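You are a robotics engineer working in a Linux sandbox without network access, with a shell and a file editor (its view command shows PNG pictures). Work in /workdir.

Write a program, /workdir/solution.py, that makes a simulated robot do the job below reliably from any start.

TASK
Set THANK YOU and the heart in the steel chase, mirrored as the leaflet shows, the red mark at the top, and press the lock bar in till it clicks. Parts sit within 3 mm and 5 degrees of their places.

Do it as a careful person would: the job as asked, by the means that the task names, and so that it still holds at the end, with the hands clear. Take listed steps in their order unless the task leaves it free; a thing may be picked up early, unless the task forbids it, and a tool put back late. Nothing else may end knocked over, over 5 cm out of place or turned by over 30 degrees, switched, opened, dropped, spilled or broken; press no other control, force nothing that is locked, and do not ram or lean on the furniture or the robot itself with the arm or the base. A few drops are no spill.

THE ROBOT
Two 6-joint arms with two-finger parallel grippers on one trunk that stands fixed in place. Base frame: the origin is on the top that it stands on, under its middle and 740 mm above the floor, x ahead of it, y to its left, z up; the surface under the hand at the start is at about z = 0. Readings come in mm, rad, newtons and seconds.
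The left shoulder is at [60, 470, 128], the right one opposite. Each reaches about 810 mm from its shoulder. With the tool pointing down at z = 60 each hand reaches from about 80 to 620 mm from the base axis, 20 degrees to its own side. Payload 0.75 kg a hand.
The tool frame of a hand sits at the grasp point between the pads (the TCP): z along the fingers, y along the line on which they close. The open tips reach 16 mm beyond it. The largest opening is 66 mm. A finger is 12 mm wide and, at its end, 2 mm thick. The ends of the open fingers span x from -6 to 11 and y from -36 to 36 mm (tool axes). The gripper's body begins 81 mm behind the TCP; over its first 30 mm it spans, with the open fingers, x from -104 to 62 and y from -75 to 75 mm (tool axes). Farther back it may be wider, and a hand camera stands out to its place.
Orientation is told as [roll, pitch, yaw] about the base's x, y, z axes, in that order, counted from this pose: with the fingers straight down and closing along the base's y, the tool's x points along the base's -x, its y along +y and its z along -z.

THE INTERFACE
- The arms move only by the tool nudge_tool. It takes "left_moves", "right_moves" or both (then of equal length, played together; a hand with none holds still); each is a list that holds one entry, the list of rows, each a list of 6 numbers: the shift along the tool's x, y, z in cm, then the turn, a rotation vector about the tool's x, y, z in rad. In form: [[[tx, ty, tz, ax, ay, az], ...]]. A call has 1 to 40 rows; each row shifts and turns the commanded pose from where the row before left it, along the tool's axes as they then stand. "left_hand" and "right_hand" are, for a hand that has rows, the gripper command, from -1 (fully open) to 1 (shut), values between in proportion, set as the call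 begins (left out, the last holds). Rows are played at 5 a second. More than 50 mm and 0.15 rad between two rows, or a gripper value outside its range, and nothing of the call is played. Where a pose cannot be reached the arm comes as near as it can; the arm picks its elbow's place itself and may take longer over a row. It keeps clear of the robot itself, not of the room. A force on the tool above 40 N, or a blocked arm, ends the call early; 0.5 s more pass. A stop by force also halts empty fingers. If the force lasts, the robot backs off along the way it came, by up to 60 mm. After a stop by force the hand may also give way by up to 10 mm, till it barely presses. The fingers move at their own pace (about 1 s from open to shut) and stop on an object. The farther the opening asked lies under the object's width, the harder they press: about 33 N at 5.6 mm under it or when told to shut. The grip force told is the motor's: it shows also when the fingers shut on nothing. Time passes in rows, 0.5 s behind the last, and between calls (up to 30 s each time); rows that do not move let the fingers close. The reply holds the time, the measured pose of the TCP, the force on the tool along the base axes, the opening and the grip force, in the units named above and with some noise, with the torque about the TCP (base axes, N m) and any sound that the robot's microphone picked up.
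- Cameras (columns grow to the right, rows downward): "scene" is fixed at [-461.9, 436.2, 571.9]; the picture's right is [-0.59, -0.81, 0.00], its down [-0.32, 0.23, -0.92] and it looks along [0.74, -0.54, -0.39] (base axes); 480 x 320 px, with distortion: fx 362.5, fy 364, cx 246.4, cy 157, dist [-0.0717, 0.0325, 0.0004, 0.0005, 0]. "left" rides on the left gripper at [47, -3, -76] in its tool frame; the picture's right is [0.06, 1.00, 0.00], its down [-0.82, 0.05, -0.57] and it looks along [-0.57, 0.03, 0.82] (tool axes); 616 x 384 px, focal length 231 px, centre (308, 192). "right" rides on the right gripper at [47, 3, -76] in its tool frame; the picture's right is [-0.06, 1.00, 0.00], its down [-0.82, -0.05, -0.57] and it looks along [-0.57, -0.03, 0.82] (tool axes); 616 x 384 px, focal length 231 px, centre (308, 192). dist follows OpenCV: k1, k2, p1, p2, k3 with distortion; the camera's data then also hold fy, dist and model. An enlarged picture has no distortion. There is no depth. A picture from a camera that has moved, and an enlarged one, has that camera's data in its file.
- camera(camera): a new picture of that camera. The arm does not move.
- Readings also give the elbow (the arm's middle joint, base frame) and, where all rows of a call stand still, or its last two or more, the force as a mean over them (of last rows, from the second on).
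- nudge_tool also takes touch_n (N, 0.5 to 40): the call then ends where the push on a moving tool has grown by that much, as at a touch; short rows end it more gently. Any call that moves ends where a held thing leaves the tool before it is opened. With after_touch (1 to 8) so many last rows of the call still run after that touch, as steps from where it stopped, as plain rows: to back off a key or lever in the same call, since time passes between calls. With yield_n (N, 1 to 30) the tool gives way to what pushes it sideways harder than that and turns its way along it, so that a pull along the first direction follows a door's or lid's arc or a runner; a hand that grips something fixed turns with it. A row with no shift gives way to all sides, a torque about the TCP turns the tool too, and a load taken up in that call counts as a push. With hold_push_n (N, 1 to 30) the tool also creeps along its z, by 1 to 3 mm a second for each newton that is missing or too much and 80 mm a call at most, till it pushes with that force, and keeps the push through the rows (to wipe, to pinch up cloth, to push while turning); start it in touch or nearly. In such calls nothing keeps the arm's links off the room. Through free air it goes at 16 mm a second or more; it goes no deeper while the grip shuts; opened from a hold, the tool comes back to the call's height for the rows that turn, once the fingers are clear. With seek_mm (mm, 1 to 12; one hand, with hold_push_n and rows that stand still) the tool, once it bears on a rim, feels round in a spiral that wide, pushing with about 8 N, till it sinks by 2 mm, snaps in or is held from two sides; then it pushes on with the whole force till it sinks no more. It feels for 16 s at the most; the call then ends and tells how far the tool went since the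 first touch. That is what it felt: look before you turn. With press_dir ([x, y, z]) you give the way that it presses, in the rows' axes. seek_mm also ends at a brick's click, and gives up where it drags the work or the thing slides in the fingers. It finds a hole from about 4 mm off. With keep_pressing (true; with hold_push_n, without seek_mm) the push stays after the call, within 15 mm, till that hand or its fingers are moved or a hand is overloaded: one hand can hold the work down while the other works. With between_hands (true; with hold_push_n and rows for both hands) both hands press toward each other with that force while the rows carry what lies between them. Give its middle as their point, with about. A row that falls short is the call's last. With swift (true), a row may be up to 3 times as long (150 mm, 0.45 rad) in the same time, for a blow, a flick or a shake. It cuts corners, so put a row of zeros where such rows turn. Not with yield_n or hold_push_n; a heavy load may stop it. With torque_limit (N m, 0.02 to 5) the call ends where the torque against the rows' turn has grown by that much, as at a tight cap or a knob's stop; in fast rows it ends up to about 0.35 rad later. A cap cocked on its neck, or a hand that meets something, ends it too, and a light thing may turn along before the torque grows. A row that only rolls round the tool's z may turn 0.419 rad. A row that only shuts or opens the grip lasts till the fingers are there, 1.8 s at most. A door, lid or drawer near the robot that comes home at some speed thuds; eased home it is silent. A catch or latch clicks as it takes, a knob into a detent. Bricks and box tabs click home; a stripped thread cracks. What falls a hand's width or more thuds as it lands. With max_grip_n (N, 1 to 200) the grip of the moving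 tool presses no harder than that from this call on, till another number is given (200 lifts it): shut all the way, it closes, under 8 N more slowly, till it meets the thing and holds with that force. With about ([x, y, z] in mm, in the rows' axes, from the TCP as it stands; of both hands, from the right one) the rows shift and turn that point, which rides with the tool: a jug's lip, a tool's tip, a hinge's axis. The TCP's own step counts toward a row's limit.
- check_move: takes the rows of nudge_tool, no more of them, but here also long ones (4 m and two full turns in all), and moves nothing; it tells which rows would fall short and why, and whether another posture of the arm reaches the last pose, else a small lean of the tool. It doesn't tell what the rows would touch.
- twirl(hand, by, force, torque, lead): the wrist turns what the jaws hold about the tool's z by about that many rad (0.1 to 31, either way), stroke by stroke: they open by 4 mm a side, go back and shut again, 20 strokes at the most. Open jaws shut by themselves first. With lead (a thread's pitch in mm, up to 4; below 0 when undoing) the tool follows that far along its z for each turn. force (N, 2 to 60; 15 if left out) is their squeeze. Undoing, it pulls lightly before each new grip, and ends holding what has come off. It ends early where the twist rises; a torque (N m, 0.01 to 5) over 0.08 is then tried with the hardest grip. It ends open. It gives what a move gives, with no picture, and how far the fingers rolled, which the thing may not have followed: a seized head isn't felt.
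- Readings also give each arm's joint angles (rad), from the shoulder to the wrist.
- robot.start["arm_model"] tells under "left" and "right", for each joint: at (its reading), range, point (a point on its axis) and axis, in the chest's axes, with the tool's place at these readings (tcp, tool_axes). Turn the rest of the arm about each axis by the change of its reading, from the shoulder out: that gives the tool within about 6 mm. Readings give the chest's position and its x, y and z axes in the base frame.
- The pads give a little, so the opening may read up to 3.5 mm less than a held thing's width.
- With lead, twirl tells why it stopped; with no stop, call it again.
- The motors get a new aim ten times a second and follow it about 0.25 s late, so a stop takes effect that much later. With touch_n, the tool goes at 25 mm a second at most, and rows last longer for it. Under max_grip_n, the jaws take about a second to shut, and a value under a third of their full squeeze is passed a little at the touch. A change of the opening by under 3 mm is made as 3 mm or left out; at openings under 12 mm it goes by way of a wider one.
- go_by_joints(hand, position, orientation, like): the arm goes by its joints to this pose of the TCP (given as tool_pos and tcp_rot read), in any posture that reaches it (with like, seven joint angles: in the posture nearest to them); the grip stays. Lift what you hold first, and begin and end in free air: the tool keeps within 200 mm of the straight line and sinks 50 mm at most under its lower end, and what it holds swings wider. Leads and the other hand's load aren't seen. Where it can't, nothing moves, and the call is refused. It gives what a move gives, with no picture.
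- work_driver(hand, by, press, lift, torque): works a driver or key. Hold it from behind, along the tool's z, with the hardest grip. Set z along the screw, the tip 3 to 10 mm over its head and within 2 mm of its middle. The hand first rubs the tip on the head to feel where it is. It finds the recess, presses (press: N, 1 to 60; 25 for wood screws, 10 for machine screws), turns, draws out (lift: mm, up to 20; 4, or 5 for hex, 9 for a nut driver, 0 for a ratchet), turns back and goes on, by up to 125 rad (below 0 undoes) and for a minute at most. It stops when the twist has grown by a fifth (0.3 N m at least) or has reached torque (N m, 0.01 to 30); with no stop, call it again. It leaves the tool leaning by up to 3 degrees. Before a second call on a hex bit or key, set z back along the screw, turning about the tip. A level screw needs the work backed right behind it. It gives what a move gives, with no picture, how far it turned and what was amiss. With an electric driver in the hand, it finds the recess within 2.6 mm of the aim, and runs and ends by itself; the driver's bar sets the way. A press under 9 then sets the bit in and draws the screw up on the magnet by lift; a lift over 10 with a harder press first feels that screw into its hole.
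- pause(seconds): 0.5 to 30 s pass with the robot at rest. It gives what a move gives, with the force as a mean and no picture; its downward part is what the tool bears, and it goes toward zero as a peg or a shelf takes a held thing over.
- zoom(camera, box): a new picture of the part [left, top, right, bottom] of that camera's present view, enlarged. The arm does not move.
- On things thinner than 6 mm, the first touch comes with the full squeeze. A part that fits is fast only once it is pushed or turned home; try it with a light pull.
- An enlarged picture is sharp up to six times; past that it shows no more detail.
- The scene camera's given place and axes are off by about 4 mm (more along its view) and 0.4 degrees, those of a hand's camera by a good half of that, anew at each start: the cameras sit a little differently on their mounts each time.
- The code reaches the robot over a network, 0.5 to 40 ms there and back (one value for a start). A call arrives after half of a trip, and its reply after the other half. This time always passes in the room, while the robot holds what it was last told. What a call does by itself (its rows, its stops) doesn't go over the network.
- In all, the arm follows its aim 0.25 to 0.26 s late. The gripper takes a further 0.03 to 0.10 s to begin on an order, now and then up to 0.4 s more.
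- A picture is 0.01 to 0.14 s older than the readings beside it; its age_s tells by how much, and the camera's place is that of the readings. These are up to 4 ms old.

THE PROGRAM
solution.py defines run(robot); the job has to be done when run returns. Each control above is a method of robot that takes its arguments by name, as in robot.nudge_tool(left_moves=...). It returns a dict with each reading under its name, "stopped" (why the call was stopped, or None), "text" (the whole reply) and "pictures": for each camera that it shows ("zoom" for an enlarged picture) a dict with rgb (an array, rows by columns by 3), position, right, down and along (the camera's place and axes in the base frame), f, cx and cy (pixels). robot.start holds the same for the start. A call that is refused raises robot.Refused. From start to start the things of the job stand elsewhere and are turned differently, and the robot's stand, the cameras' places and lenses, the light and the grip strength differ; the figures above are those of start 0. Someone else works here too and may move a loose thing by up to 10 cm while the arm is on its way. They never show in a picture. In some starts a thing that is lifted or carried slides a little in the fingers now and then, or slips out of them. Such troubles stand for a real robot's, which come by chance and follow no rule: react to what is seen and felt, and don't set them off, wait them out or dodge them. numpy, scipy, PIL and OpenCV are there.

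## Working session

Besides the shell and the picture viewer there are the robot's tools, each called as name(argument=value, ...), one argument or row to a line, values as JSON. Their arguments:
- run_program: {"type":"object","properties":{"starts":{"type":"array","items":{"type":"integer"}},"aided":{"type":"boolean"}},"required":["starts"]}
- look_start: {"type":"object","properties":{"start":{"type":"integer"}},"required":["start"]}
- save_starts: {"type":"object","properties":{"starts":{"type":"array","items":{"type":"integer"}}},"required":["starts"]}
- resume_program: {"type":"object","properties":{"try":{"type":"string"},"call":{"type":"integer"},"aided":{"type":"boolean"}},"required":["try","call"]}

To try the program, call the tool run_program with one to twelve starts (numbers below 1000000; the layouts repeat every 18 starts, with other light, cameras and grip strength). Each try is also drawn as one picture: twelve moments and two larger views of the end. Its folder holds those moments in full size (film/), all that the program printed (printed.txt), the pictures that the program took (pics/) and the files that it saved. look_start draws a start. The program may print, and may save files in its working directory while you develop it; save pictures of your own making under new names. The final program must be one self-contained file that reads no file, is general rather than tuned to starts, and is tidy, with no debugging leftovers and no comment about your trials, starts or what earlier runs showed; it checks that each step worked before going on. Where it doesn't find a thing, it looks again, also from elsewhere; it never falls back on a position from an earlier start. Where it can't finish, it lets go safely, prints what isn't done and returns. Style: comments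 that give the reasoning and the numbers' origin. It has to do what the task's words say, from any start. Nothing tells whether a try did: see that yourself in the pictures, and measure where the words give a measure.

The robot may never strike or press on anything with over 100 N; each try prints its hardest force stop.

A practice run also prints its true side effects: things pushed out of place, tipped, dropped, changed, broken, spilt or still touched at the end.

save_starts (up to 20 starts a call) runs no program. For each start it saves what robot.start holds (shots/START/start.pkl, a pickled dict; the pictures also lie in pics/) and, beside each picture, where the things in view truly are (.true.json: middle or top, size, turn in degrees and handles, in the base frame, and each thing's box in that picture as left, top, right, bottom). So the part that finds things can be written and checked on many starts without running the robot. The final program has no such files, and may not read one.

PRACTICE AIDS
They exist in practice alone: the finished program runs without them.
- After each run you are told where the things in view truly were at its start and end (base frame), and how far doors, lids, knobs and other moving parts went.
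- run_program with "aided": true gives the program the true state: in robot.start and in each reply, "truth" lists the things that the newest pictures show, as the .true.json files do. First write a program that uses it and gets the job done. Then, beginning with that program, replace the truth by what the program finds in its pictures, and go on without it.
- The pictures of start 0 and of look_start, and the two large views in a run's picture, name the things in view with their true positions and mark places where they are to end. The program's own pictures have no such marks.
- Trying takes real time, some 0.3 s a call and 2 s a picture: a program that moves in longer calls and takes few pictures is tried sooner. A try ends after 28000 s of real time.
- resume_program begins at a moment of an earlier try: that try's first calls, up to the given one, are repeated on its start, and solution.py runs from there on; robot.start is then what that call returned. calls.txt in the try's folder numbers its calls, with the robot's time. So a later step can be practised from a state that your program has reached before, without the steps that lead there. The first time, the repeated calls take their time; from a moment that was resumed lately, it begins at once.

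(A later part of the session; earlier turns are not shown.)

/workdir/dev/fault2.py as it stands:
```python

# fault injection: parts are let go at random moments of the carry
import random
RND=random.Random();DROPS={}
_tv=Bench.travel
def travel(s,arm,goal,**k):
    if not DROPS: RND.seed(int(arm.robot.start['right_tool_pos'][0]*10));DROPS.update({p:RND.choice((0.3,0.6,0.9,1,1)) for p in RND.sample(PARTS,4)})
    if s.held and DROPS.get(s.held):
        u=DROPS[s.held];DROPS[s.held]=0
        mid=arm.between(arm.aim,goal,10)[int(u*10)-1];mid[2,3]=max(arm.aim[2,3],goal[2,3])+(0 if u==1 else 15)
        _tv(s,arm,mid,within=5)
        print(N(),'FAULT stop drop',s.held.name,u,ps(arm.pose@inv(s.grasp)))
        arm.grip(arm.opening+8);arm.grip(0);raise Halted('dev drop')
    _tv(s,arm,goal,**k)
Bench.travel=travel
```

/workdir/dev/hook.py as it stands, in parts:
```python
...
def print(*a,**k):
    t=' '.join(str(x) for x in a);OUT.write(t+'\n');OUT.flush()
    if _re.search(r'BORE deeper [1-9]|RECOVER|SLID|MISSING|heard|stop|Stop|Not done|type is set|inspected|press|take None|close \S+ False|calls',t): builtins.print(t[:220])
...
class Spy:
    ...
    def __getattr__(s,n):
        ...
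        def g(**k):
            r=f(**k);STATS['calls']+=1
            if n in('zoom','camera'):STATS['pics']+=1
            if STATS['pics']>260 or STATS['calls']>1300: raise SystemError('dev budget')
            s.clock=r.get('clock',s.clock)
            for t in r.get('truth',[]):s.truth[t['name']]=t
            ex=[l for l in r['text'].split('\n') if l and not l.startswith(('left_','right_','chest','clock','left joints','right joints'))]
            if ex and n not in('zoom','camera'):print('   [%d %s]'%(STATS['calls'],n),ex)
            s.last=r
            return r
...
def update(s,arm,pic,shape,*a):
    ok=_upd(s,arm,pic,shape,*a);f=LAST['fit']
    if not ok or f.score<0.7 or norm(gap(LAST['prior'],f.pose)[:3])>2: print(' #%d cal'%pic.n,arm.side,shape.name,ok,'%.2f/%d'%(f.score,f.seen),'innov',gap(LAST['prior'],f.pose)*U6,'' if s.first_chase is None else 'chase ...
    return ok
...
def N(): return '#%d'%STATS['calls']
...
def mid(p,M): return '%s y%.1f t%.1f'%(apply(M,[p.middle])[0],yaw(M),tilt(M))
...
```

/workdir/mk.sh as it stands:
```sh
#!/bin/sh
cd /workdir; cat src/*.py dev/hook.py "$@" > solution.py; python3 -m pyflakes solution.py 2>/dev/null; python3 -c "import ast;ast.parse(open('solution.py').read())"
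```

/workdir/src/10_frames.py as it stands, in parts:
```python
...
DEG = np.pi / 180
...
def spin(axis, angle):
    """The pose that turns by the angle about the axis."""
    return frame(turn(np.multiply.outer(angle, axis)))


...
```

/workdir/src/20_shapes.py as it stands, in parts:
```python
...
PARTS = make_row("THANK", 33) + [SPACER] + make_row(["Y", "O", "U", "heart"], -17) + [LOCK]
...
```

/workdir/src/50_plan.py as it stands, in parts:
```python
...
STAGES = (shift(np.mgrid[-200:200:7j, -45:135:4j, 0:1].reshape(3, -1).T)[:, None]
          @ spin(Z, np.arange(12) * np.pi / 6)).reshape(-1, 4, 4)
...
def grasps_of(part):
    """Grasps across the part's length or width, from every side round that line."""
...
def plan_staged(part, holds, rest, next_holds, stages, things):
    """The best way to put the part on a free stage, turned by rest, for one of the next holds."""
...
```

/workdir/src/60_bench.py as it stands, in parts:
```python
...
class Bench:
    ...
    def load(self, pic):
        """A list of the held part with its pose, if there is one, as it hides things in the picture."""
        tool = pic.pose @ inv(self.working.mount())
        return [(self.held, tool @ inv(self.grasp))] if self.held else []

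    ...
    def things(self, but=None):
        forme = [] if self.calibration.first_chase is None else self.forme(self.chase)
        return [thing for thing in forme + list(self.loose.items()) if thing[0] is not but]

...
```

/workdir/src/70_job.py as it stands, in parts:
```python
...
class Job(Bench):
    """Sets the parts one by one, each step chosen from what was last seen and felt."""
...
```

run_program(
  starts=[39],
  aided=true,
)

```text
start 39: the program ran to its end; ended at 1162 s after 487 calls; force stops 0; side effects: none; picture: runs/020_start39/film.png
truly, at the start (base frame, mm): letter h block middle [493.0, -2.0, 21.0], turned -174.0 degrees; letter a block middle [185.0, -332.0, 21.0], turned 88.0 degrees; letter n block middle [455.0, 55.0, 21.0], turned 156.0 degrees; letter k block middle [137.0, 142.0, 12.0], turned 120.0 degrees; letter y block middle [284.0, 232.0, 21.0], turned 91.0 degrees; letter o block middle [191.0, 88.0, 21.0], turned 172.0 degrees; letter u block middle [103.0, 14.0, 12.0], turned 93.0 degrees; heart block middle [118.0, -229.0, 12.0], turned 159.0 degrees; spacer bar middle [414.0, 215.0, 16.0], turned -179.0 degrees; lock bar middle [495.0, -161.0, 16.0], turned 127.0 degrees; steel chase middle [285.0, 0.0, 18.0], turned -90.0 degrees; wood type board middle [360.0, 0.0, 5.0], turned -90.0 degrees; wood type leaflet middle [637.0, 0.0, 133.0], turned -90.0 degrees
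truly, at the end (base frame, mm): letter t block middle [319.0, -47.0, 27.0], turned -90.0 degrees; letter h block middle [319.0, -26.0, 27.0], turned -90.0 degrees; letter a block middle [319.0, -3.0, 27.0], turned -90.0 degrees; letter n block middle [319.0, 21.0, 27.0], turned 90.0 degrees; letter k block middle [319.0, 45.0, 27.0], turned -90.0 degrees; letter y block middle [269.0, -44.0, 27.0], turned -90.0 degrees; letter o block middle [269.0, -21.0, 27.0], turned -90.0 degrees; letter u block middle [269.0, 1.0, 27.0], turned -90.0 degrees; heart block middle [269.0, 33.0, 27.0], turned -90.0 degrees; spacer bar middle [294.0, -1.0, 22.0], turned 90.0 degrees; lock bar middle [244.0, -1.0, 34.0], turned -90.0 degrees; squishy toy middle [300.0, -741.0, 186.0]; coin dish middle [450.0, -760.0, 167.0], turned 0.0 degrees; steel chase middle [285.0, -1.0, 18.0], turned -90.0 degrees
#99 inspected [152.5 218.1   7.2] []
#99 inspected [192.7   8.9  16.8] []
#120 take None 46.0 last fit 0.15 [-0.4  1.5 -0.4 -0.  -0.1  0.2]
#122 close T False False TRUE [249.0, -92.0, 21.0] y81 t0
   FAULT stop K onto rim
   FAULT stop O onto Y
#302 BORE deeper 8.0 left 13.1 [-5.5, 12.0, 21.4]
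#306 held 0.86/267 tip [ 0.4  0.3 11.9] lean 2.1 cl [0.01, 1.0, -0.01] moved [ 0.2 -0.   2.7  5.6 -0.4 -0.1] SLID
#393 BORE deeper 4.7 left -0.0 [-0.4, 3.2, 4.1]
   FAULT stop lock hangs
   [483 nudge_tool] ['heard: snap']
#483 press {'hold_push_n': 12} [238.2  -2.   70.6] [-0.7, 0.0, 14.6] None True
The type is set and the lock bar has clicked.
{'calls': 487, 'pics': 113}
```

```bash
cd /workdir && ./mk.sh dev/fault2.py && sed -i 's/if ex and n not in/ex=[l for l in ex if not l.startswith("stops so far")]\n            if ex and n not in/' dev/hook.py && ./mk.sh dev/fault2.py
```

```text
(no output)
```

run_program(
  starts=[41,42,43,44],
  aided=true,
)

```text
start 41: the program ran to its end; ended at 1343 s after 554 calls; force stops 0; side effects: none; picture: runs/021_start41/film.png
truly, at the start (base frame, mm): letter t block middle [128.0, 92.0, 12.0], turned -19.0 degrees; letter h block middle [415.0, -57.0, 21.0], turned -154.0 degrees; letter a block middle [268.0, -365.0, 21.0], turned -128.0 degrees; letter n block middle [320.0, -108.0, 21.0], turned 12.0 degrees; letter y block middle [226.0, 154.0, 21.0], turned -39.0 degrees; letter o block middle [184.0, -12.0, 21.0], turned -99.0 degrees; heart block middle [201.0, -211.0, 21.0], turned 110.0 degrees; spacer bar middle [493.0, 96.0, 16.0], turned -67.0 degrees; lock bar middle [482.0, -168.0, 16.0], turned -94.0 degrees; steel chase middle [285.0, 0.0, 18.0], turned -90.0 degrees; wood type board middle [360.0, 0.0, 5.0], turned -90.0 degrees; squishy toy middle [300.0, -741.0, 186.0]; wood type leaflet middle [637.0, 0.0, 133.0], turned -90.0 degrees; coin dish middle [450.0, -760.0, 167.0], turned 0.0 degrees
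truly, at the end (base frame, mm): letter t block middle [319.0, -47.0, 27.0], turned -90.0 degrees; letter h block middle [319.0, -26.0, 27.0], turned -90.0 degrees; letter a block middle [319.0, -2.0, 27.0], turned -90.0 degrees; letter n block middle [319.0, 22.0, 27.0], turned -90.0 degrees; letter k block middle [319.0, 44.0, 27.0], turned -90.0 degrees; letter y block middle [269.0, -44.0, 27.0], turned -90.0 degrees; letter o block middle [269.0, -21.0, 27.0], turned -90.0 degrees; letter u block middle [269.0, 1.0, 27.0], turned -90.0 degrees; heart block middle [269.0, 33.0, 27.0], turned -90.0 degrees; spacer bar middle [294.0, -1.0, 22.0], turned -90.0 degrees; lock bar middle [244.0, -1.0, 34.0], turned 90.0 degrees; squishy toy middle [300.0, -741.0, 186.0]; coin dish middle [450.0, -760.0, 167.0], turned 0.0 degrees; steel chase middle [285.0, -1.0, 18.0], turned -90.0 degrees
#196 FAULT stop drop K 1 [318.3  47.1  50.5] y-90.7 t0.1
#199 RECOVER None
#201 check 4 N 0.60 [1.  1.  0.6] MISSING ['K']
#237 FAULT stop drop spacer 0.3 [431.9  65.6  63.5] y105.3 t2.2
#240 RECOVER None
#242 check 5 K 0.90 [0.6 1.  0.2] MISSING ['spacer']
#284 FAULT stop drop Y 1 [267.2 -40.9  48.9] y-90.7 t0.4
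#287 RECOVER None
#289 check 6 spacer 0.94 [-0.8  0.9  0.2  0.  -0.  -0.1] MISSING ['Y']
#348 FAULT stop drop U 0.3 [ 147.4 -107.6   37.9] y-77.7 t2.9
#351 RECOVER None
#353 check 8 Y 1.00 [ 1.2 -2.4 -0.1] | O 1.06 [ 0.7 -2.5  0. ] MISSING ['U']
#412 inspected [140.5 -69.9   6.8] []
#412 inspected [ 88.4 346.8  12.8] []
#412 inspected [ 15.2 -57.   20.6] []
#417 take None 46.1 last fit 0.46 [-0.5  0.3  1.6  1.   0.8  1.2]
#429 held 0.76/205 tip [ 1.6  0.1 12.7] lean 111.3 cl [0.01, 1.0, 0.02] moved [ 0.  -2.3  0.8 -6.2  0.2 -0.3] SLID
   [549 nudge_tool] ['heard: snap']
#549 press {'hold_push_n': 12} [241.7  -2.6  70.7] [-0.2, 1.3, 13.5] None True
The type is set and the lock bar has clicked.
{'calls': 553, 'pics': 140}

start 42: the program ran to its end; ended at 1298 s after 531 calls; force stops 0; side effects: none; picture: runs/021_start42/film.png
truly, at the start (base frame, mm): letter t block middle [215.0, 241.0, 21.0], turned -70.0 degrees; letter h block middle [482.0, -155.0, 21.0], turned -151.0 degrees; letter a block middle [192.0, -156.0, 21.0], turned 19.0 degrees; letter n block middle [450.0, 49.0, 21.0], turned -151.0 degrees; letter k block middle [218.0, 180.0, 21.0], turned 113.0 degrees; letter o block middle [110.0, -7.0, 12.0], turned -172.0 degrees; letter u block middle [282.0, -84.0, 21.0], turned -6.0 degrees; heart block middle [221.0, -257.0, 21.0], turned 9.0 degrees; spacer bar middle [447.0, 198.0, 16.0], turned 51.0 degrees; lock bar middle [427.0, -60.0, 16.0], turned -163.0 degrees; steel chase middle [285.0, 50.0, 18.0], turned -90.0 degrees; wood type board middle [360.0, 50.0, 5.0], turned -90.0 degrees; wood type leaflet middle [637.0, 50.0, 133.0], turned -90.0 degrees
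truly, at the end (base frame, mm): letter t block middle [319.0, 3.0, 27.0], turned -90.0 degrees; letter h block middle [319.0, 23.0, 27.0], turned -90.0 degrees; letter a block middle [319.0, 47.0, 27.0], turned -90.0 degrees; letter n block middle [319.0, 71.0, 27.0], turned 90.0 degrees; letter k block middle [319.0, 93.0, 27.0], turned -90.0 degrees; letter y block middle [269.0, 5.0, 27.0], turned -90.0 degrees; letter o block middle [269.0, 29.0, 27.0], turned -90.0 degrees; letter u block middle [269.0, 51.0, 27.0], turned -90.0 degrees; heart block middle [269.0, 83.0, 27.0], turned -90.0 degrees; spacer bar middle [294.0, 49.0, 22.0], turned -90.0 degrees; lock bar middle [244.0, 49.0, 34.0], turned -90.0 degrees; squishy toy middle [300.0, -691.0, 186.0]; coin dish middle [450.0, -710.0, 167.0], turned 0.0 degrees; steel chase middle [286.0, 49.0, 18.0], turned -90.0 degrees; wood type board middle [360.0, 50.0, 5.0], turned -90.0 degrees
#100 FAULT stop drop H 0.3 [438.2 -98.8  64.5] y-132.9 t0.5
#103 RECOVER None
#105 check 1 T 1.07 [ 1.1  0.9 -0. ] MISSING ['H']
#174 inspected [ 409.2 -127.5   23.4] []
#174 inspected [ 322.3 -343.2   15. ] []
#174 inspected [ 270.7 -339.5   20.1] []
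#174 inspected [ 174.9 -231.8   21.9] []
#174 inspected [10.6 61.  14.8] []
#288 FAULT stop drop K 0.9 [307.4 109.1  64.8] y-105.4 t2.0
#291 RECOVER None
#293 check 4 N 0.97 [0.7 1.  1. ] MISSING ['K']
#385 FAULT stop drop O 1 [271.2  35.6  51.3] y-89.7 t0.1
#388 RECOVER None
#390 check 7 Y 1.13 [1.1 0.7 0. ] MISSING ['O']
#432 BORE deeper 4.4 left -0.5 [1.8, 1.9, 2.5]
#473 FAULT stop drop lock bar 1 [365.5 253.6  23. ] y-149.5 t8.3
#476 RECOVER None
#478 check 10 heart 0.93 [-0.   0.8 -0. ] MISSING ['lock bar']
   [527 nudge_tool] ['heard: snap']
#527 press {'hold_push_n': 12} [250.8  51.   70.1] [-0.5, 0.1, 13.5] None True
The type is set and the lock bar has clicked.
{'calls': 531, 'pics': 128}

start 43: the program ran to its end; ended at 972 s after 410 calls; force stops 0; side effects: none; picture: runs/021_start43/film.png
truly, at the start (base frame, mm): letter t block middle [314.0, 322.0, 21.0], turned 123.0 degrees; letter h block middle [467.0, -72.0, 21.0], turned -128.0 degrees; letter a block middle [291.0, -247.0, 21.0], turned -14.0 degrees; letter n block middle [349.0, 116.0, 21.0], turned 146.0 degrees; letter k block middle [128.0, -111.0, 12.0], turned 154.0 degrees; letter y block middle [195.0, 0.0, 21.0], turned 0.0 degrees; letter o block middle [266.0, 141.0, 21.0], turned -84.0 degrees; letter u block middle [203.0, -294.0, 21.0], turned 143.0 degrees; heart block middle [249.0, -378.0, 21.0], turned -98.0 degrees; spacer bar middle [458.0, 43.0, 16.0], turned -4.0 degrees; lock bar middle [407.0, -134.0, 16.0], turned -17.0 degrees; steel chase middle [285.0, 0.0, 18.0], turned -90.0 degrees; wood type board middle [360.0, 0.0, 5.0], turned -90.0 degrees; wood type leaflet middle [637.0, 0.0, 133.0], turned -90.0 degrees
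truly, at the end (base frame, mm): letter t block middle [319.0, -47.0, 27.0], turned -90.0 degrees; letter h block middle [319.0, -27.0, 27.0], turned -90.0 degrees; letter a block middle [319.0, -3.0, 27.0], turned -90.0 degrees; letter n block middle [319.0, 21.0, 27.0], turned 90.0 degrees; letter k block middle [319.0, 43.0, 27.0], turned -90.0 degrees; letter y block middle [269.0, -45.0, 27.0], turned -90.0 degrees; letter o block middle [269.0, -21.0, 27.0], turned -90.0 degrees; letter u block middle [269.0, 1.0, 27.0], turned -90.0 degrees; heart block middle [269.0, 33.0, 27.0], turned -90.0 degrees; spacer bar middle [294.0, -1.0, 22.0], turned -90.0 degrees; lock bar middle [244.0, -1.0, 34.0], turned 90.0 degrees; squishy toy middle [300.0, -741.0, 186.0]; coin dish middle [450.0, -760.0, 167.0], turned 0.0 degrees; steel chase middle [285.0, -1.0, 18.0], turned -90.0 degrees
#91 FAULT stop drop H 1 [318.5 -17.9  46.5] y-90.1 t0.3
#94 RECOVER None
#96 check 1 T 1.05 [ 1.3  0.7 -0. ] MISSING ['H']
#134 FAULT stop drop N 0.9 [318.6  36.7  63.9] y95.9 t0.2
#137 RECOVER None
#139 check 3 H 0.97 [ 0.8 -2.7  0. ] | A 1.06 [ 0.7 -0.3  0.1] MISSING ['N']
#174 FAULT stop drop K 0.6 [239.4 -18.2  64.4] y-137.3 t9.7
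#177 RECOVER None
#179 check 4 H 0.99 [ 0.8 -2.4 -0.1] | N 0.97 [ 0.6  1.3 -0.1] MISSING ['K']
#269 take None 46.0 last fit 0.04 [-0.4 -1.9  1.2  0.4 -0.1 -0.2]
#271 close O False False TRUE [289.0, 93.0, 21.0] y-85 t0
#283 FAULT stop drop O 0.9 [268.3  -3.5  62.9] y91.0 t0.1
#286 RECOVER None
#288 check 7 Y 1.11 [ 1.  -0.1 -0.1] MISSING ['O']
#396 BORE deeper 6.9 left -4.7 [-0.9, -2.4, 7.8]
   [406 nudge_tool] ['heard: snap']
#406 press {'hold_push_n': 12} [242.6   0.9  69.1] [-0.5, 1.9, 15.1] None True
The type is set and the lock bar has clicked.
{'calls': 410, 'pics': 91}

start 44: the program ran to its end; ended at 1011 s after 429 calls; force stops 0; side effects: none; picture: runs/021_start44/film.png
truly, at the start (base frame, mm): letter t block middle [246.0, 266.0, 21.0], turned 63.0 degrees; letter h block middle [330.0, -211.0, 21.0], turned -143.0 degrees; letter a block middle [263.0, -205.0, 21.0], turned 112.0 degrees; letter n block middle [448.0, -192.0, 21.0], turned -24.0 degrees; letter k block middle [110.0, -223.0, 12.0], turned -92.0 degrees; letter y block middle [198.0, 216.0, 21.0], turned -178.0 degrees; letter o block middle [109.0, -24.0, 12.0], turned 19.0 degrees; letter u block middle [229.0, -413.0, 21.0], turned -13.0 degrees; heart block middle [118.0, -120.0, 12.0], turned -120.0 degrees; spacer bar middle [458.0, 53.0, 16.0], turned -159.0 degrees; lock bar middle [447.0, -98.0, 16.0], turned 111.0 degrees; steel chase middle [285.0, -50.0, 18.0], turned -90.0 degrees; wood type board middle [360.0, -50.0, 5.0], turned -90.0 degrees; wood type leaflet middle [637.0, -50.0, 133.0], turned -90.0 degrees
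truly, at the end (base frame, mm): letter t block middle [319.0, -96.0, 27.0], turned -90.0 degrees; letter h block middle [319.0, -76.0, 27.0], turned -90.0 degrees; letter a block middle [319.0, -52.0, 27.0], turned -90.0 degrees; letter n block middle [319.0, -28.0, 27.0], turned -90.0 degrees; letter k block middle [319.0, -6.0, 27.0], turned -90.0 degrees; letter y block middle [269.0, -94.0, 27.0], turned -90.0 degrees; letter o block middle [269.0, -70.0, 27.0], turned -90.0 degrees; letter u block middle [269.0, -48.0, 27.0], turned -90.0 degrees; heart block middle [269.0, -16.0, 27.0], turned -90.0 degrees; spacer bar middle [294.0, -51.0, 22.0], turned 90.0 degrees; lock bar middle [244.0, -50.0, 34.0], turned -90.0 degrees; squishy toy middle [300.0, -791.0, 186.0]; steel chase middle [285.0, -50.0, 18.0], turned -90.0 degrees; wood type board middle [360.0, -50.0, 5.0], turned -90.0 degrees; coin dish middle [450.0, -810.0, 167.0], turned 0.0 degrees
#102 FAULT stop drop H 0.6 [ 317.6 -126.2   64.6] y-111.0 t0.1
#105 RECOVER None
#107 check 1 T 1.00 [ 1.2  0.7 -0.2] MISSING ['H']
#140 FAULT stop drop A 1 [308.5 -48.9  48.8] y-89.4 t0.1
#143 RECOVER None
#145 check 2 H 0.87 [ 0.9  0.7 -0.1] MISSING ['A']
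#200 FAULT stop drop K 1 [308.7  -2.4  48.6] y-89.7 t0.1
#203 RECOVER None
#205 check 4 N 0.76 [0.5 0.7 0.6] MISSING ['K']
#338 FAULT stop drop heart 1 [260.8 -12.6  49.9] y-89.9 t0.2
#341 RECOVER None
#343 check 9 U 1.00 [ 0.7  0.2 -0.8] MISSING ['heart']
   [425 nudge_tool] ['heard: snap']
#425 press {'hold_push_n': 12} [241.6 -51.1  70.4] [-1.0, -5.4, 11.4] None True
The type is set and the lock bar has clicked.
{'calls': 429, 'pics': 98}
```

```bash
cd /workdir && awk '/^ *#(38[89]|39[0-9]|40[0-9])/' runs/021_start43/trace.txt | cut -c1-150 ; for r in 41 42 44; do echo; grep -B9 "release lock bar" runs/021_start$r/trace.txt | tail -9 | cut -c1-130; done
```

```text
#388 held 0.82/448 tip [-0.1 -0.2 25.9] lean 0.3 cl [-0.01, -1.0, 0.0] moved [ 0.5 -0.6  0.2  0.2  0.   1. ] 
    #389 l aim [241.3  -2.7  85. ] miss [ 0.4  1.4 -3.3  0.4 -0.1  0. ] F [-1.   0.9  0. ] w 11.3
    #390 l aim [241.3  -2.7  85. ] miss [-1.3  0.  -1.7  0.1  0.4 -0.1] F [ 0.  -0.3 -5. ] w 11.3
    #391 l aim [241.3  -2.7  85. ] miss [ 0.1 -1.   1.7 -0.1  0.1 -0.1] F [ 1.3 -2.4 -2.2] w 11.3
    #392 l aim [241.3  -2.7  85. ] miss [ 0.2 -1.2  1.9 -0.2  0.1 -0.1] F [ 3.9 -8.6 -0.7] w 11.3
    #393 l aim [241.3  -2.8  73.7] miss [-0.2 -0.2  0.4 -0.1 -0.  -0.2] F [-1.   2.8  0.1] w 11.3
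    #394 l aim [250.2  -2.7  73.7] miss [-3.4 -1.5  1.1  0.2 -0.  -0. ] F [-6.7 10.2 -1.2] w 11.3
    #395 l aim [250.2  -3.5  65.1] miss [-3.8 -1.9  6.9 -0.8  0.  -0.3] F [-4.4  5.9  3.5] w 11.3
    #396 l aim [250.2  -3.5  58.1] miss [-3.9 -1.2  2.3 -0.1 -0.   0.1] F [-0.9 -2.4  7.8] w 11.3
#396 BORE deeper 6.9 left -4.7 [-0.9, -2.4, 7.8]
    #397 l aim [250.2 -10.   65.1] miss [-3.7  1.9 -2.5  0.6  0.3  0.3] F [-5.4 13.3 -3.3] w 11.3
    #398 l aim [250.2  -8.5  60.8] miss [-3.3  1.8 -0.9  0.7  0.5  0.2] F [ 1.3 -6.7  0.3] w 11.3
    #399 l aim [249.   -5.3  56.6] miss [-2.9  0.3  1.1  0.4  0.2  0.2] F [ 1.8 -7.6  0.1] w 11.3
#399 release lock bar miss [-2.9  0.3  1.1  0.4  0.2  0.2] F [1.8, -7.6, 0.1]
    #400 l aim [249.   -5.3  56.6] miss [-0.7  1.1  1.3  0.4  0.2  0.2] F [ 1.1 -5.9 -0.2] w 18.3
    #401 l aim [249.   -5.3  86.6] miss [ 1.1  1.2  0.6 -0.3 -0.  -0.2] F [-0.2  0.8 -3.6] w 18.3
#403 check 11 T 0.97 [ 1.1  1.  -0. ] | H 0.86 [0.9 1.  0. ] | A 0.91 [0.6 1.  0.6] | N 0.90 [0.7 0.9 0.1] | K 0.82 [0.6 0.9 0.1] | spacer 0.96 [ 0.3 
#406 press {'hold_push_n': 12} [242.6   0.9  69.1] [-0.5, 1.9, 15.1] None True
#409 check 11 T 0.96 [ 1.   0.8 -0.3] | H 0.91 [0.9 0.8 0.1] | A 0.86 [0.7 0.8 0.8] | N 0.88 [ 0.8  0.7 -0.1] | K 0.87 [0.7 0.8 0.1] | spacer 0.81 [ 0

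    #535 r aim [240.4   0.7  86.3] miss [ 1.6 -0.4 -0.1 -0.1 -0.1  0.1] F [1.7 1.7 1.5] w 11.2
    #536 r aim [240.4   0.7  86.3] miss [-0.7  0.5 -0.4 -0.1 -0.1 -0.4] F [ 4.3  8.6 -1. ] w 11.2
    #537 r aim [240.4   0.7  75. ] miss [-1.5  0.   0.7 -0.   0.2 -0.4] F [0.2 2.  1.7] w 11.2
    #538 r aim [250.2   0.6  75. ] miss [-3.8 -0.2 -2.  -0.1  0.2 -0.3] F [-4.9 -9.  -2.5] w 11.2
    #539 r aim [250.2  -0.1  66.5] miss [-3.6  1.2 -0.3 -0.2  0.3 -0.3] F [ 1.4  9.7 -0.6] w 11.2
    #540 r aim [250.1  -6.6  66.5] miss [-3.6  3.6 -0.9  0.2  0.2 -0.2] F [ 3.9 13.7 -2.7] w 11.2
    #541 r aim [250.1  -5.1  62. ] miss [-3.6  2.5  1.6  0.8  0.2 -0.1] F [-5.1 -5.6 -0.4] w 11.2
    #542 r aim [249.   -1.9  57.3] miss [-3.1  1.6 -0.4  0.3  0.2  0. ] F [-5.2 -7.  -1.4] w 11.2
#542 release lock bar miss [-3.1  1.6 -0.4  0.3  0.2  0. ] F [-5.2, -7.0, -1.4]

    #512 l aim [243.7  47.7  84.1] miss [-0.   0.4 -2.4  0.2  0.2  0.2] F [ 2.9 -8.  -1.8] w 11.2
    #513 l aim [243.7  47.7  84.1] miss [-0.6  0.3 -0.6  0.2  0.1  0.1] F [ 1.7 -3.6 -2.5] w 11.2
    #514 l aim [243.7  47.7  72.8] miss [-0.1  0.1 -0.2  0.  -0.2  0. ] F [-0.5 -0.2  0.4] w 11.2
    #515 l aim [251.4  47.8  72.9] miss [-3.6 -0.2 -0.3  0.2  0.  -0.3] F [-5.4  8.2 -1.3] w 11.2
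    #516 l aim [251.4  47.1  64.2] miss [-3.8 -0.   2.4  0.   0.3 -0. ] F [-3.1  4.5  0.3] w 11.2
    #517 l aim [251.5  40.6  64.2] miss [-3.9  2.5  0.9  0.4  0.4  0.1] F [-5.5 12.1  1.5] w 11.2
    #518 l aim [251.4  42.   60. ] miss [-3.5  2.4  2.4  0.5  0.7  0.1] F [-1.4  0.3  2.3] w 11.2
    #519 l aim [250.2  45.1  55.8] miss [-2.9  1.2  0.9  0.3  0.7  0.1] F [-1.4 -2.7  1.5] w 11.2
#519 release lock bar miss [-2.9  1.2  0.9  0.3  0.7  0.1] F [-1.4, -2.7, 1.5]

#408 held 0.81/458 tip [-1.7 -0.4 28.6] lean 1.3 cl [0.01, -1.0, -0.01] moved [-0.1  0.  -1.5  1.5  0.5 -0.4] 
    #409 r aim [235.  -45.1  88.9] miss [-1.1 -0.6 -0.4 -0.2  0.2  0.3] F [-2.6 -7.1 -1.7] w 11.2
    #410 r aim [235.  -45.1  77.6] miss [-0.7  0.1 -0.6  0.  -0.   0.2] F [0.3 0.1 1.5] w 11.2
    #411 r aim [242.7 -45.   77.6] miss [-2.3 -0.3 -0.7 -0.4  0.2 -0.3] F [-4.9 -5.8 -1.5] w 11.2
    #412 r aim [242.7 -45.8  69.1] miss [-2.   1.2  0.1 -0.1  0.3 -0.4] F [0.5 4.3 0.4] w 11.2
    #413 r aim [242.8 -52.3  69.1] miss [-2.3  3.  -1.9  0.2  0.1 -0.2] F [ 2.2 11.5 -3.5] w 11.2
    #414 r aim [242.8 -50.8  64.6] miss [-2.2  2.1  0.6  0.3  0.1 -0.1] F [-2.3 -2.9 -1.5] w 11.2
    #415 r aim [241.6 -47.4  59.8] miss [-1.4  0.7  0.6 -0.   0.3  0.3] F [-3.4 -6.2 -1.5] w 11.2
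#415 release lock bar miss [-1.4  0.7  0.6 -0.   0.3  0.3] F [-3.4, -6.2, -1.5]
```

```bash
cd /workdir && cat > dev/fault3.py <<'E'

# fault injection: blocks are first laid face down or on end, and then forgotten
PN={p.name:p for p in PARTS};FLIP={}
_plan=Job.plan
def plan(s,part,holds,rest):
    if not FLIP:
        k=int(s.arms[0].robot.start['right_tool_pos'][0]*10)%2
        FLIP.update({PN['H']:[spin(Y,90*DEG),spin(Y,np.pi)],PN['A']:[spin(X,90*DEG)]} if k else {PN['T']:[spin(X,-90*DEG)],PN['heart']:[spin(X,90*DEG),spin(X,np.pi)],PN['O']:[spin(Y,90*DEG),spin(Y,np.pi)]})
    if FLIP.get(part):
        every=[(0,arm,g) for arm in s.arms for g in grasps_of(part)[::6]]
        return plan_staged(part,holds,FLIP[part][0],every,s.fixtures[1][1]@STAGES,s.fixtures+s.things(part))
    return _plan(s,part,holds,rest)
Job.plan=plan
_pd=Job.put_down
def put_down(s,arm):
    p=s.held;_pd(s,arm)
    if FLIP.get(p):
        FLIP[p].pop(0);print(N(),'FAULT stop flipped',p.name,mid(p,s.loose[p]))
        if not FLIP[p]: del s.loose[p]
Job.put_down=put_down
E
sed -i "s/STATS\['pics'\]>260/STATS['pics']>360/" dev/hook.py; ./mk.sh dev/fault3.py
```

```text
(no output)
```

run_program(
  starts=[46,47,52],
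  aided=true,
)

```text
start 46: the program ran to its end; ended at 1442 s after 554 calls; force stops 0; side effects: none; picture: runs/022_start46/film.png
truly, at the start (base frame, mm): letter t block middle [294.0, 238.0, 21.0], turned -119.0 degrees; letter h block middle [462.0, 14.0, 21.0], turned -31.0 degrees; letter a block middle [259.0, -215.0, 21.0], turned 37.0 degrees; letter n block middle [426.0, 111.0, 21.0], turned 67.0 degrees; letter k block middle [164.0, -45.0, 16.0], turned 119.0 degrees; letter y block middle [319.0, 297.0, 21.0], turned -144.0 degrees; letter o block middle [270.0, 176.0, 21.0], turned 10.0 degrees; letter u block middle [322.0, -285.0, 21.0], turned -46.0 degrees; heart block middle [175.0, -153.0, 20.0], turned 157.0 degrees; spacer bar middle [436.0, 217.0, 16.0], turned 167.0 degrees; lock bar middle [445.0, -206.0, 16.0], turned -177.0 degrees; steel chase middle [285.0, 0.0, 18.0], turned -90.0 degrees; wood type board middle [360.0, 0.0, 5.0], turned -90.0 degrees; wood type leaflet middle [637.0, 0.0, 133.0], turned -90.0 degrees
truly, at the end (base frame, mm): letter t block middle [319.0, -48.0, 27.0], turned -90.0 degrees; letter h block middle [319.0, -27.0, 27.0], turned -90.0 degrees; letter a block middle [319.0, -4.0, 27.0], turned -90.0 degrees; letter n block middle [319.0, 21.0, 27.0], turned -90.0 degrees; letter k block middle [319.0, 43.0, 27.0], turned -90.0 degrees; letter y block middle [269.0, -45.0, 27.0], turned -90.0 degrees; letter o block middle [269.0, -21.0, 27.0], turned 90.0 degrees; letter u block middle [269.0, 1.0, 27.0], turned -90.0 degrees; heart block middle [269.0, 33.0, 27.0], turned -90.0 degrees; spacer bar middle [294.0, -2.0, 22.0], turned 90.0 degrees; lock bar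 middle [244.0, -1.0, 34.0], turned 90.0 degrees; squishy toy middle [300.0, -741.0, 186.0]; coin dish middle [450.0, -760.0, 167.0], turned 0.0 degrees; steel chase middle [286.0, -1.0, 18.0], turned -90.0 degrees
#100 FAULT stop flipped H [224.9 129.   22.8] y-148.3 t90.0
#116 FAULT stop flipped H [233.7 137.6  22.8] y-29.0 t180.0
#182 inspected [230.6 135.2  19.9] []
#182 inspected [295.2 393.9  17.4] []
#182 inspected [ 566.8 -172.9   15. ] []
#182 inspected [298.3 187.8  15.1] []
#182 inspected [562.2 140.4  16.3] []
#253 FAULT stop flipped A [ 288.  -134.7   27.3] y-59.5 t90.0
#311 inspected [ 285.6 -135.3   23.3] []
#311 inspected [559.1 124.3  18.7] []
#311 inspected [ 457.6 -391.    16.9] []
#311 inspected [ 432.6 -391.8   15.4] []
#311 inspected [ 305.8 -394.1   16.5] []
#367 BORE deeper 4.3 left 1.6 [-5.2, 4.4, 10.5]
#549 press {'hold_push_n': 12} [237.4  -0.3  71. ] [0.8, 1.9, 15.1] None False
   [550 nudge_tool] ['heard: snap']
#550 press {'hold_push_n': 20} [237.4  -0.7  70.3] [-1.1, 5.9, 20.9] None True
The type is set and the lock bar has clicked.
{'calls': 554, 'pics': 152}

start 47: the program ran to its end; ended at 1965 s after 794 calls; force stops 0; side effects: none; picture: runs/022_start47/film.png
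truly, at the start (base frame, mm): letter t block middle [196.0, 279.0, 21.0], turned 165.0 degrees; letter h block middle [448.0, -32.0, 21.0], turned 160.0 degrees; letter a block middle [95.0, 27.0, 12.0], turned 90.0 degrees; letter n block middle [429.0, 137.0, 21.0], turned -96.0 degrees; letter k block middle [186.0, -43.0, 21.0], turned -14.0 degrees; letter y block middle [143.0, 180.0, 12.0], turned 129.0 degrees; letter o block middle [285.0, 168.0, 21.0], turned 94.0 degrees; letter u block middle [195.0, -309.0, 21.0], turned -151.0 degrees; heart block middle [260.0, -235.0, 21.0], turned 157.0 degrees; spacer bar middle [372.0, 210.0, 16.0], turned 149.0 degrees; lock bar middle [478.0, -134.0, 16.0], turned -105.0 degrees; steel chase middle [285.0, 50.0, 18.0], turned -90.0 degrees; wood type board middle [360.0, 50.0, 5.0], turned -90.0 degrees; wood type leaflet middle [637.0, 50.0, 133.0], turned -90.0 degrees
truly, at the end (base frame, mm): letter t block middle [320.0, 3.0, 27.0], turned -90.0 degrees; letter h block middle [320.0, 23.0, 27.0], turned -90.0 degrees; letter a block middle [320.0, 47.0, 27.0], turned -90.0 degrees; letter n block middle [320.0, 71.0, 27.0], turned 90.0 degrees; letter k block middle [320.0, 94.0, 27.0], turned -90.0 degrees; letter y block middle [270.0, 6.0, 27.0], turned -90.0 degrees; letter o block middle [270.0, 29.0, 27.0], turned -90.0 degrees; letter u block middle [270.0, 51.0, 27.0], turned -90.0 degrees; heart block middle [270.0, 83.0, 27.0], turned -90.0 degrees; spacer bar middle [295.0, 49.0, 22.0], turned 90.0 degrees; lock bar middle [244.0, 49.0, 34.0], turned -90.0 degrees; squishy toy middle [300.0, -691.0, 186.0]; coin dish middle [450.0, -710.0, 167.0], turned 0.0 degrees; steel chase middle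 [286.0, 49.0, 18.0], turned -90.0 degrees; wood type board middle [360.0, 50.0, 5.0], turned -90.0 degrees
#79 FAULT stop flipped T [420.7 238.6  27.6] y150.1 t90.0
#135 inspected [419.4 235.7  23.1] ['T']
#292 BORE deeper 4.2 left 0.1 [-3.2, 3.1, 15.4]
#408 held 0.85/244 tip [-2.3 -0.4 13.2] lean 30.0 cl [-0.0, -1.0, 0.01] moved [ 0.2 -0.2 -3.6  4.  -6.6 -0.1] SLID
#413 FAULT stop flipped O [373.4 253.7  23.7] y28.5 t90.0
#432 FAULT stop flipped O [241.8 248.   22.8] y30.4 t180.0
#494 inspected [241.4 248.8  16.1] []
#494 inspected [ 568.  -178.6   14.9] []
#494 inspected [549.  270.6  14.1] []
#494 inspected [ 556.3 -137.    14.1] []
#494 inspected [ 359.4 -343.4   16.3] []
#528 held 0.79/252 tip [-0.7 -0.2 13.9] lean 58.9 cl [0.0, 1.0, -0.01] moved [-0.3 -1.8 -1.3 -5.4  3.7 -0. ] SLID
#596 FAULT stop flipped heart [235.  -84.3  26.8] y-90.2 t90.0
#610 FAULT stop flipped heart [245.5 -85.6  24.6] y59.7 t180.0
#680 inspected [249.1 -85.7  23.7] []
#680 inspected [ 470.7 -132.9   26.4] []
#680 inspected [ 556.5 -172.2   24. ] []
#680 inspected [ 553.2 -136.8   24.1] []
   [790 nudge_tool] ['heard: snap']
#790 press {'hold_push_n': 12} [248.9  45.4  70.3] [-0.7, 0.4, 14.9] None True
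The type is set and the lock bar has clicked.
{'calls': 794, 'pics': 223}

start 52: the program ran to its end; ended at 1457 s after 567 calls; force stops 0; side effects: none; picture: runs/022_start52/film.png
truly, at the start (base frame, mm): letter t block middle [183.0, 252.0, 21.0], turned 88.0 degrees; letter h block middle [445.0, -193.0, 21.0], turned 112.0 degrees; letter a block middle [173.0, -34.0, 19.0], turned -132.0 degrees; letter n block middle [492.0, -7.0, 21.0], turned -21.0 degrees; letter k block middle [190.0, 76.0, 21.0], turned 31.0 degrees; letter y block middle [186.0, 163.0, 21.0], turned 94.0 degrees; letter o block middle [295.0, 298.0, 21.0], turned 108.0 degrees; letter u block middle [187.0, -365.0, 21.0], turned 54.0 degrees; heart block middle [171.0, -113.0, 19.0], turned -140.0 degrees; spacer bar middle [435.0, 95.0, 16.0], turned 124.0 degrees; lock bar middle [430.0, -151.0, 16.0], turned -178.0 degrees; steel chase middle [285.0, 0.0, 18.0], turned -90.0 degrees; wood type board middle [360.0, 0.0, 5.0], turned -90.0 degrees; wood type leaflet middle [637.0, 0.0, 133.0], turned -90.0 degrees
truly, at the end (base frame, mm): letter t block middle [319.0, -47.0, 27.0], turned -90.0 degrees; letter h block middle [319.0, -26.0, 27.0], turned -90.0 degrees; letter a block middle [319.0, -3.0, 27.0], turned -90.0 degrees; letter n block middle [319.0, 21.0, 27.0], turned -90.0 degrees; letter k block middle [319.0, 43.0, 27.0], turned -90.0 degrees; letter y block middle [269.0, -44.0, 27.0], turned -90.0 degrees; letter o block middle [269.0, -20.0, 27.0], turned 90.0 degrees; letter u block middle [269.0, 2.0, 27.0], turned -89.0 degrees; heart block middle [269.0, 34.0, 27.0], turned -89.0 degrees; spacer bar middle [294.0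, -1.0, 22.0], turned 90.0 degrees; lock bar middle [244.0, 0.0, 34.0], turned 90.0 degrees; squishy toy middle [300.0, -741.0, 186.0]; coin dish middle [450.0, -760.0, 167.0], turned 0.0 degrees
#101 FAULT stop flipped H [300.6 124.4  21.8] y-93.7 t90.0
#117 FAULT stop flipped H [299.9 198.8  23.5] y59.5 t180.0
#184 inspected [297.6 194.4  21.2] []
#251 FAULT stop flipped A [ 236.9 -142.7   27.7] y-1.0 t90.0
#317 inspected [ 235.4 -145.4   21.1] []
#561 press {'hold_push_n': 12} [238.8  -1.1  71.6] [0.0, 1.1, 15.1] None False
#562 press {'hold_push_n': 20} [239.1  -0.7  71.6] [-1.2, -1.8, 22.7] None False
   [563 nudge_tool] ['heard: snap']
#563 press {'hold_push_n': 30} [238.7  -0.8  70.7] [-3.7, -7.4, 33.3] None True
The type is set and the lock bar has clicked.
{'calls': 567, 'pics': 153}
```

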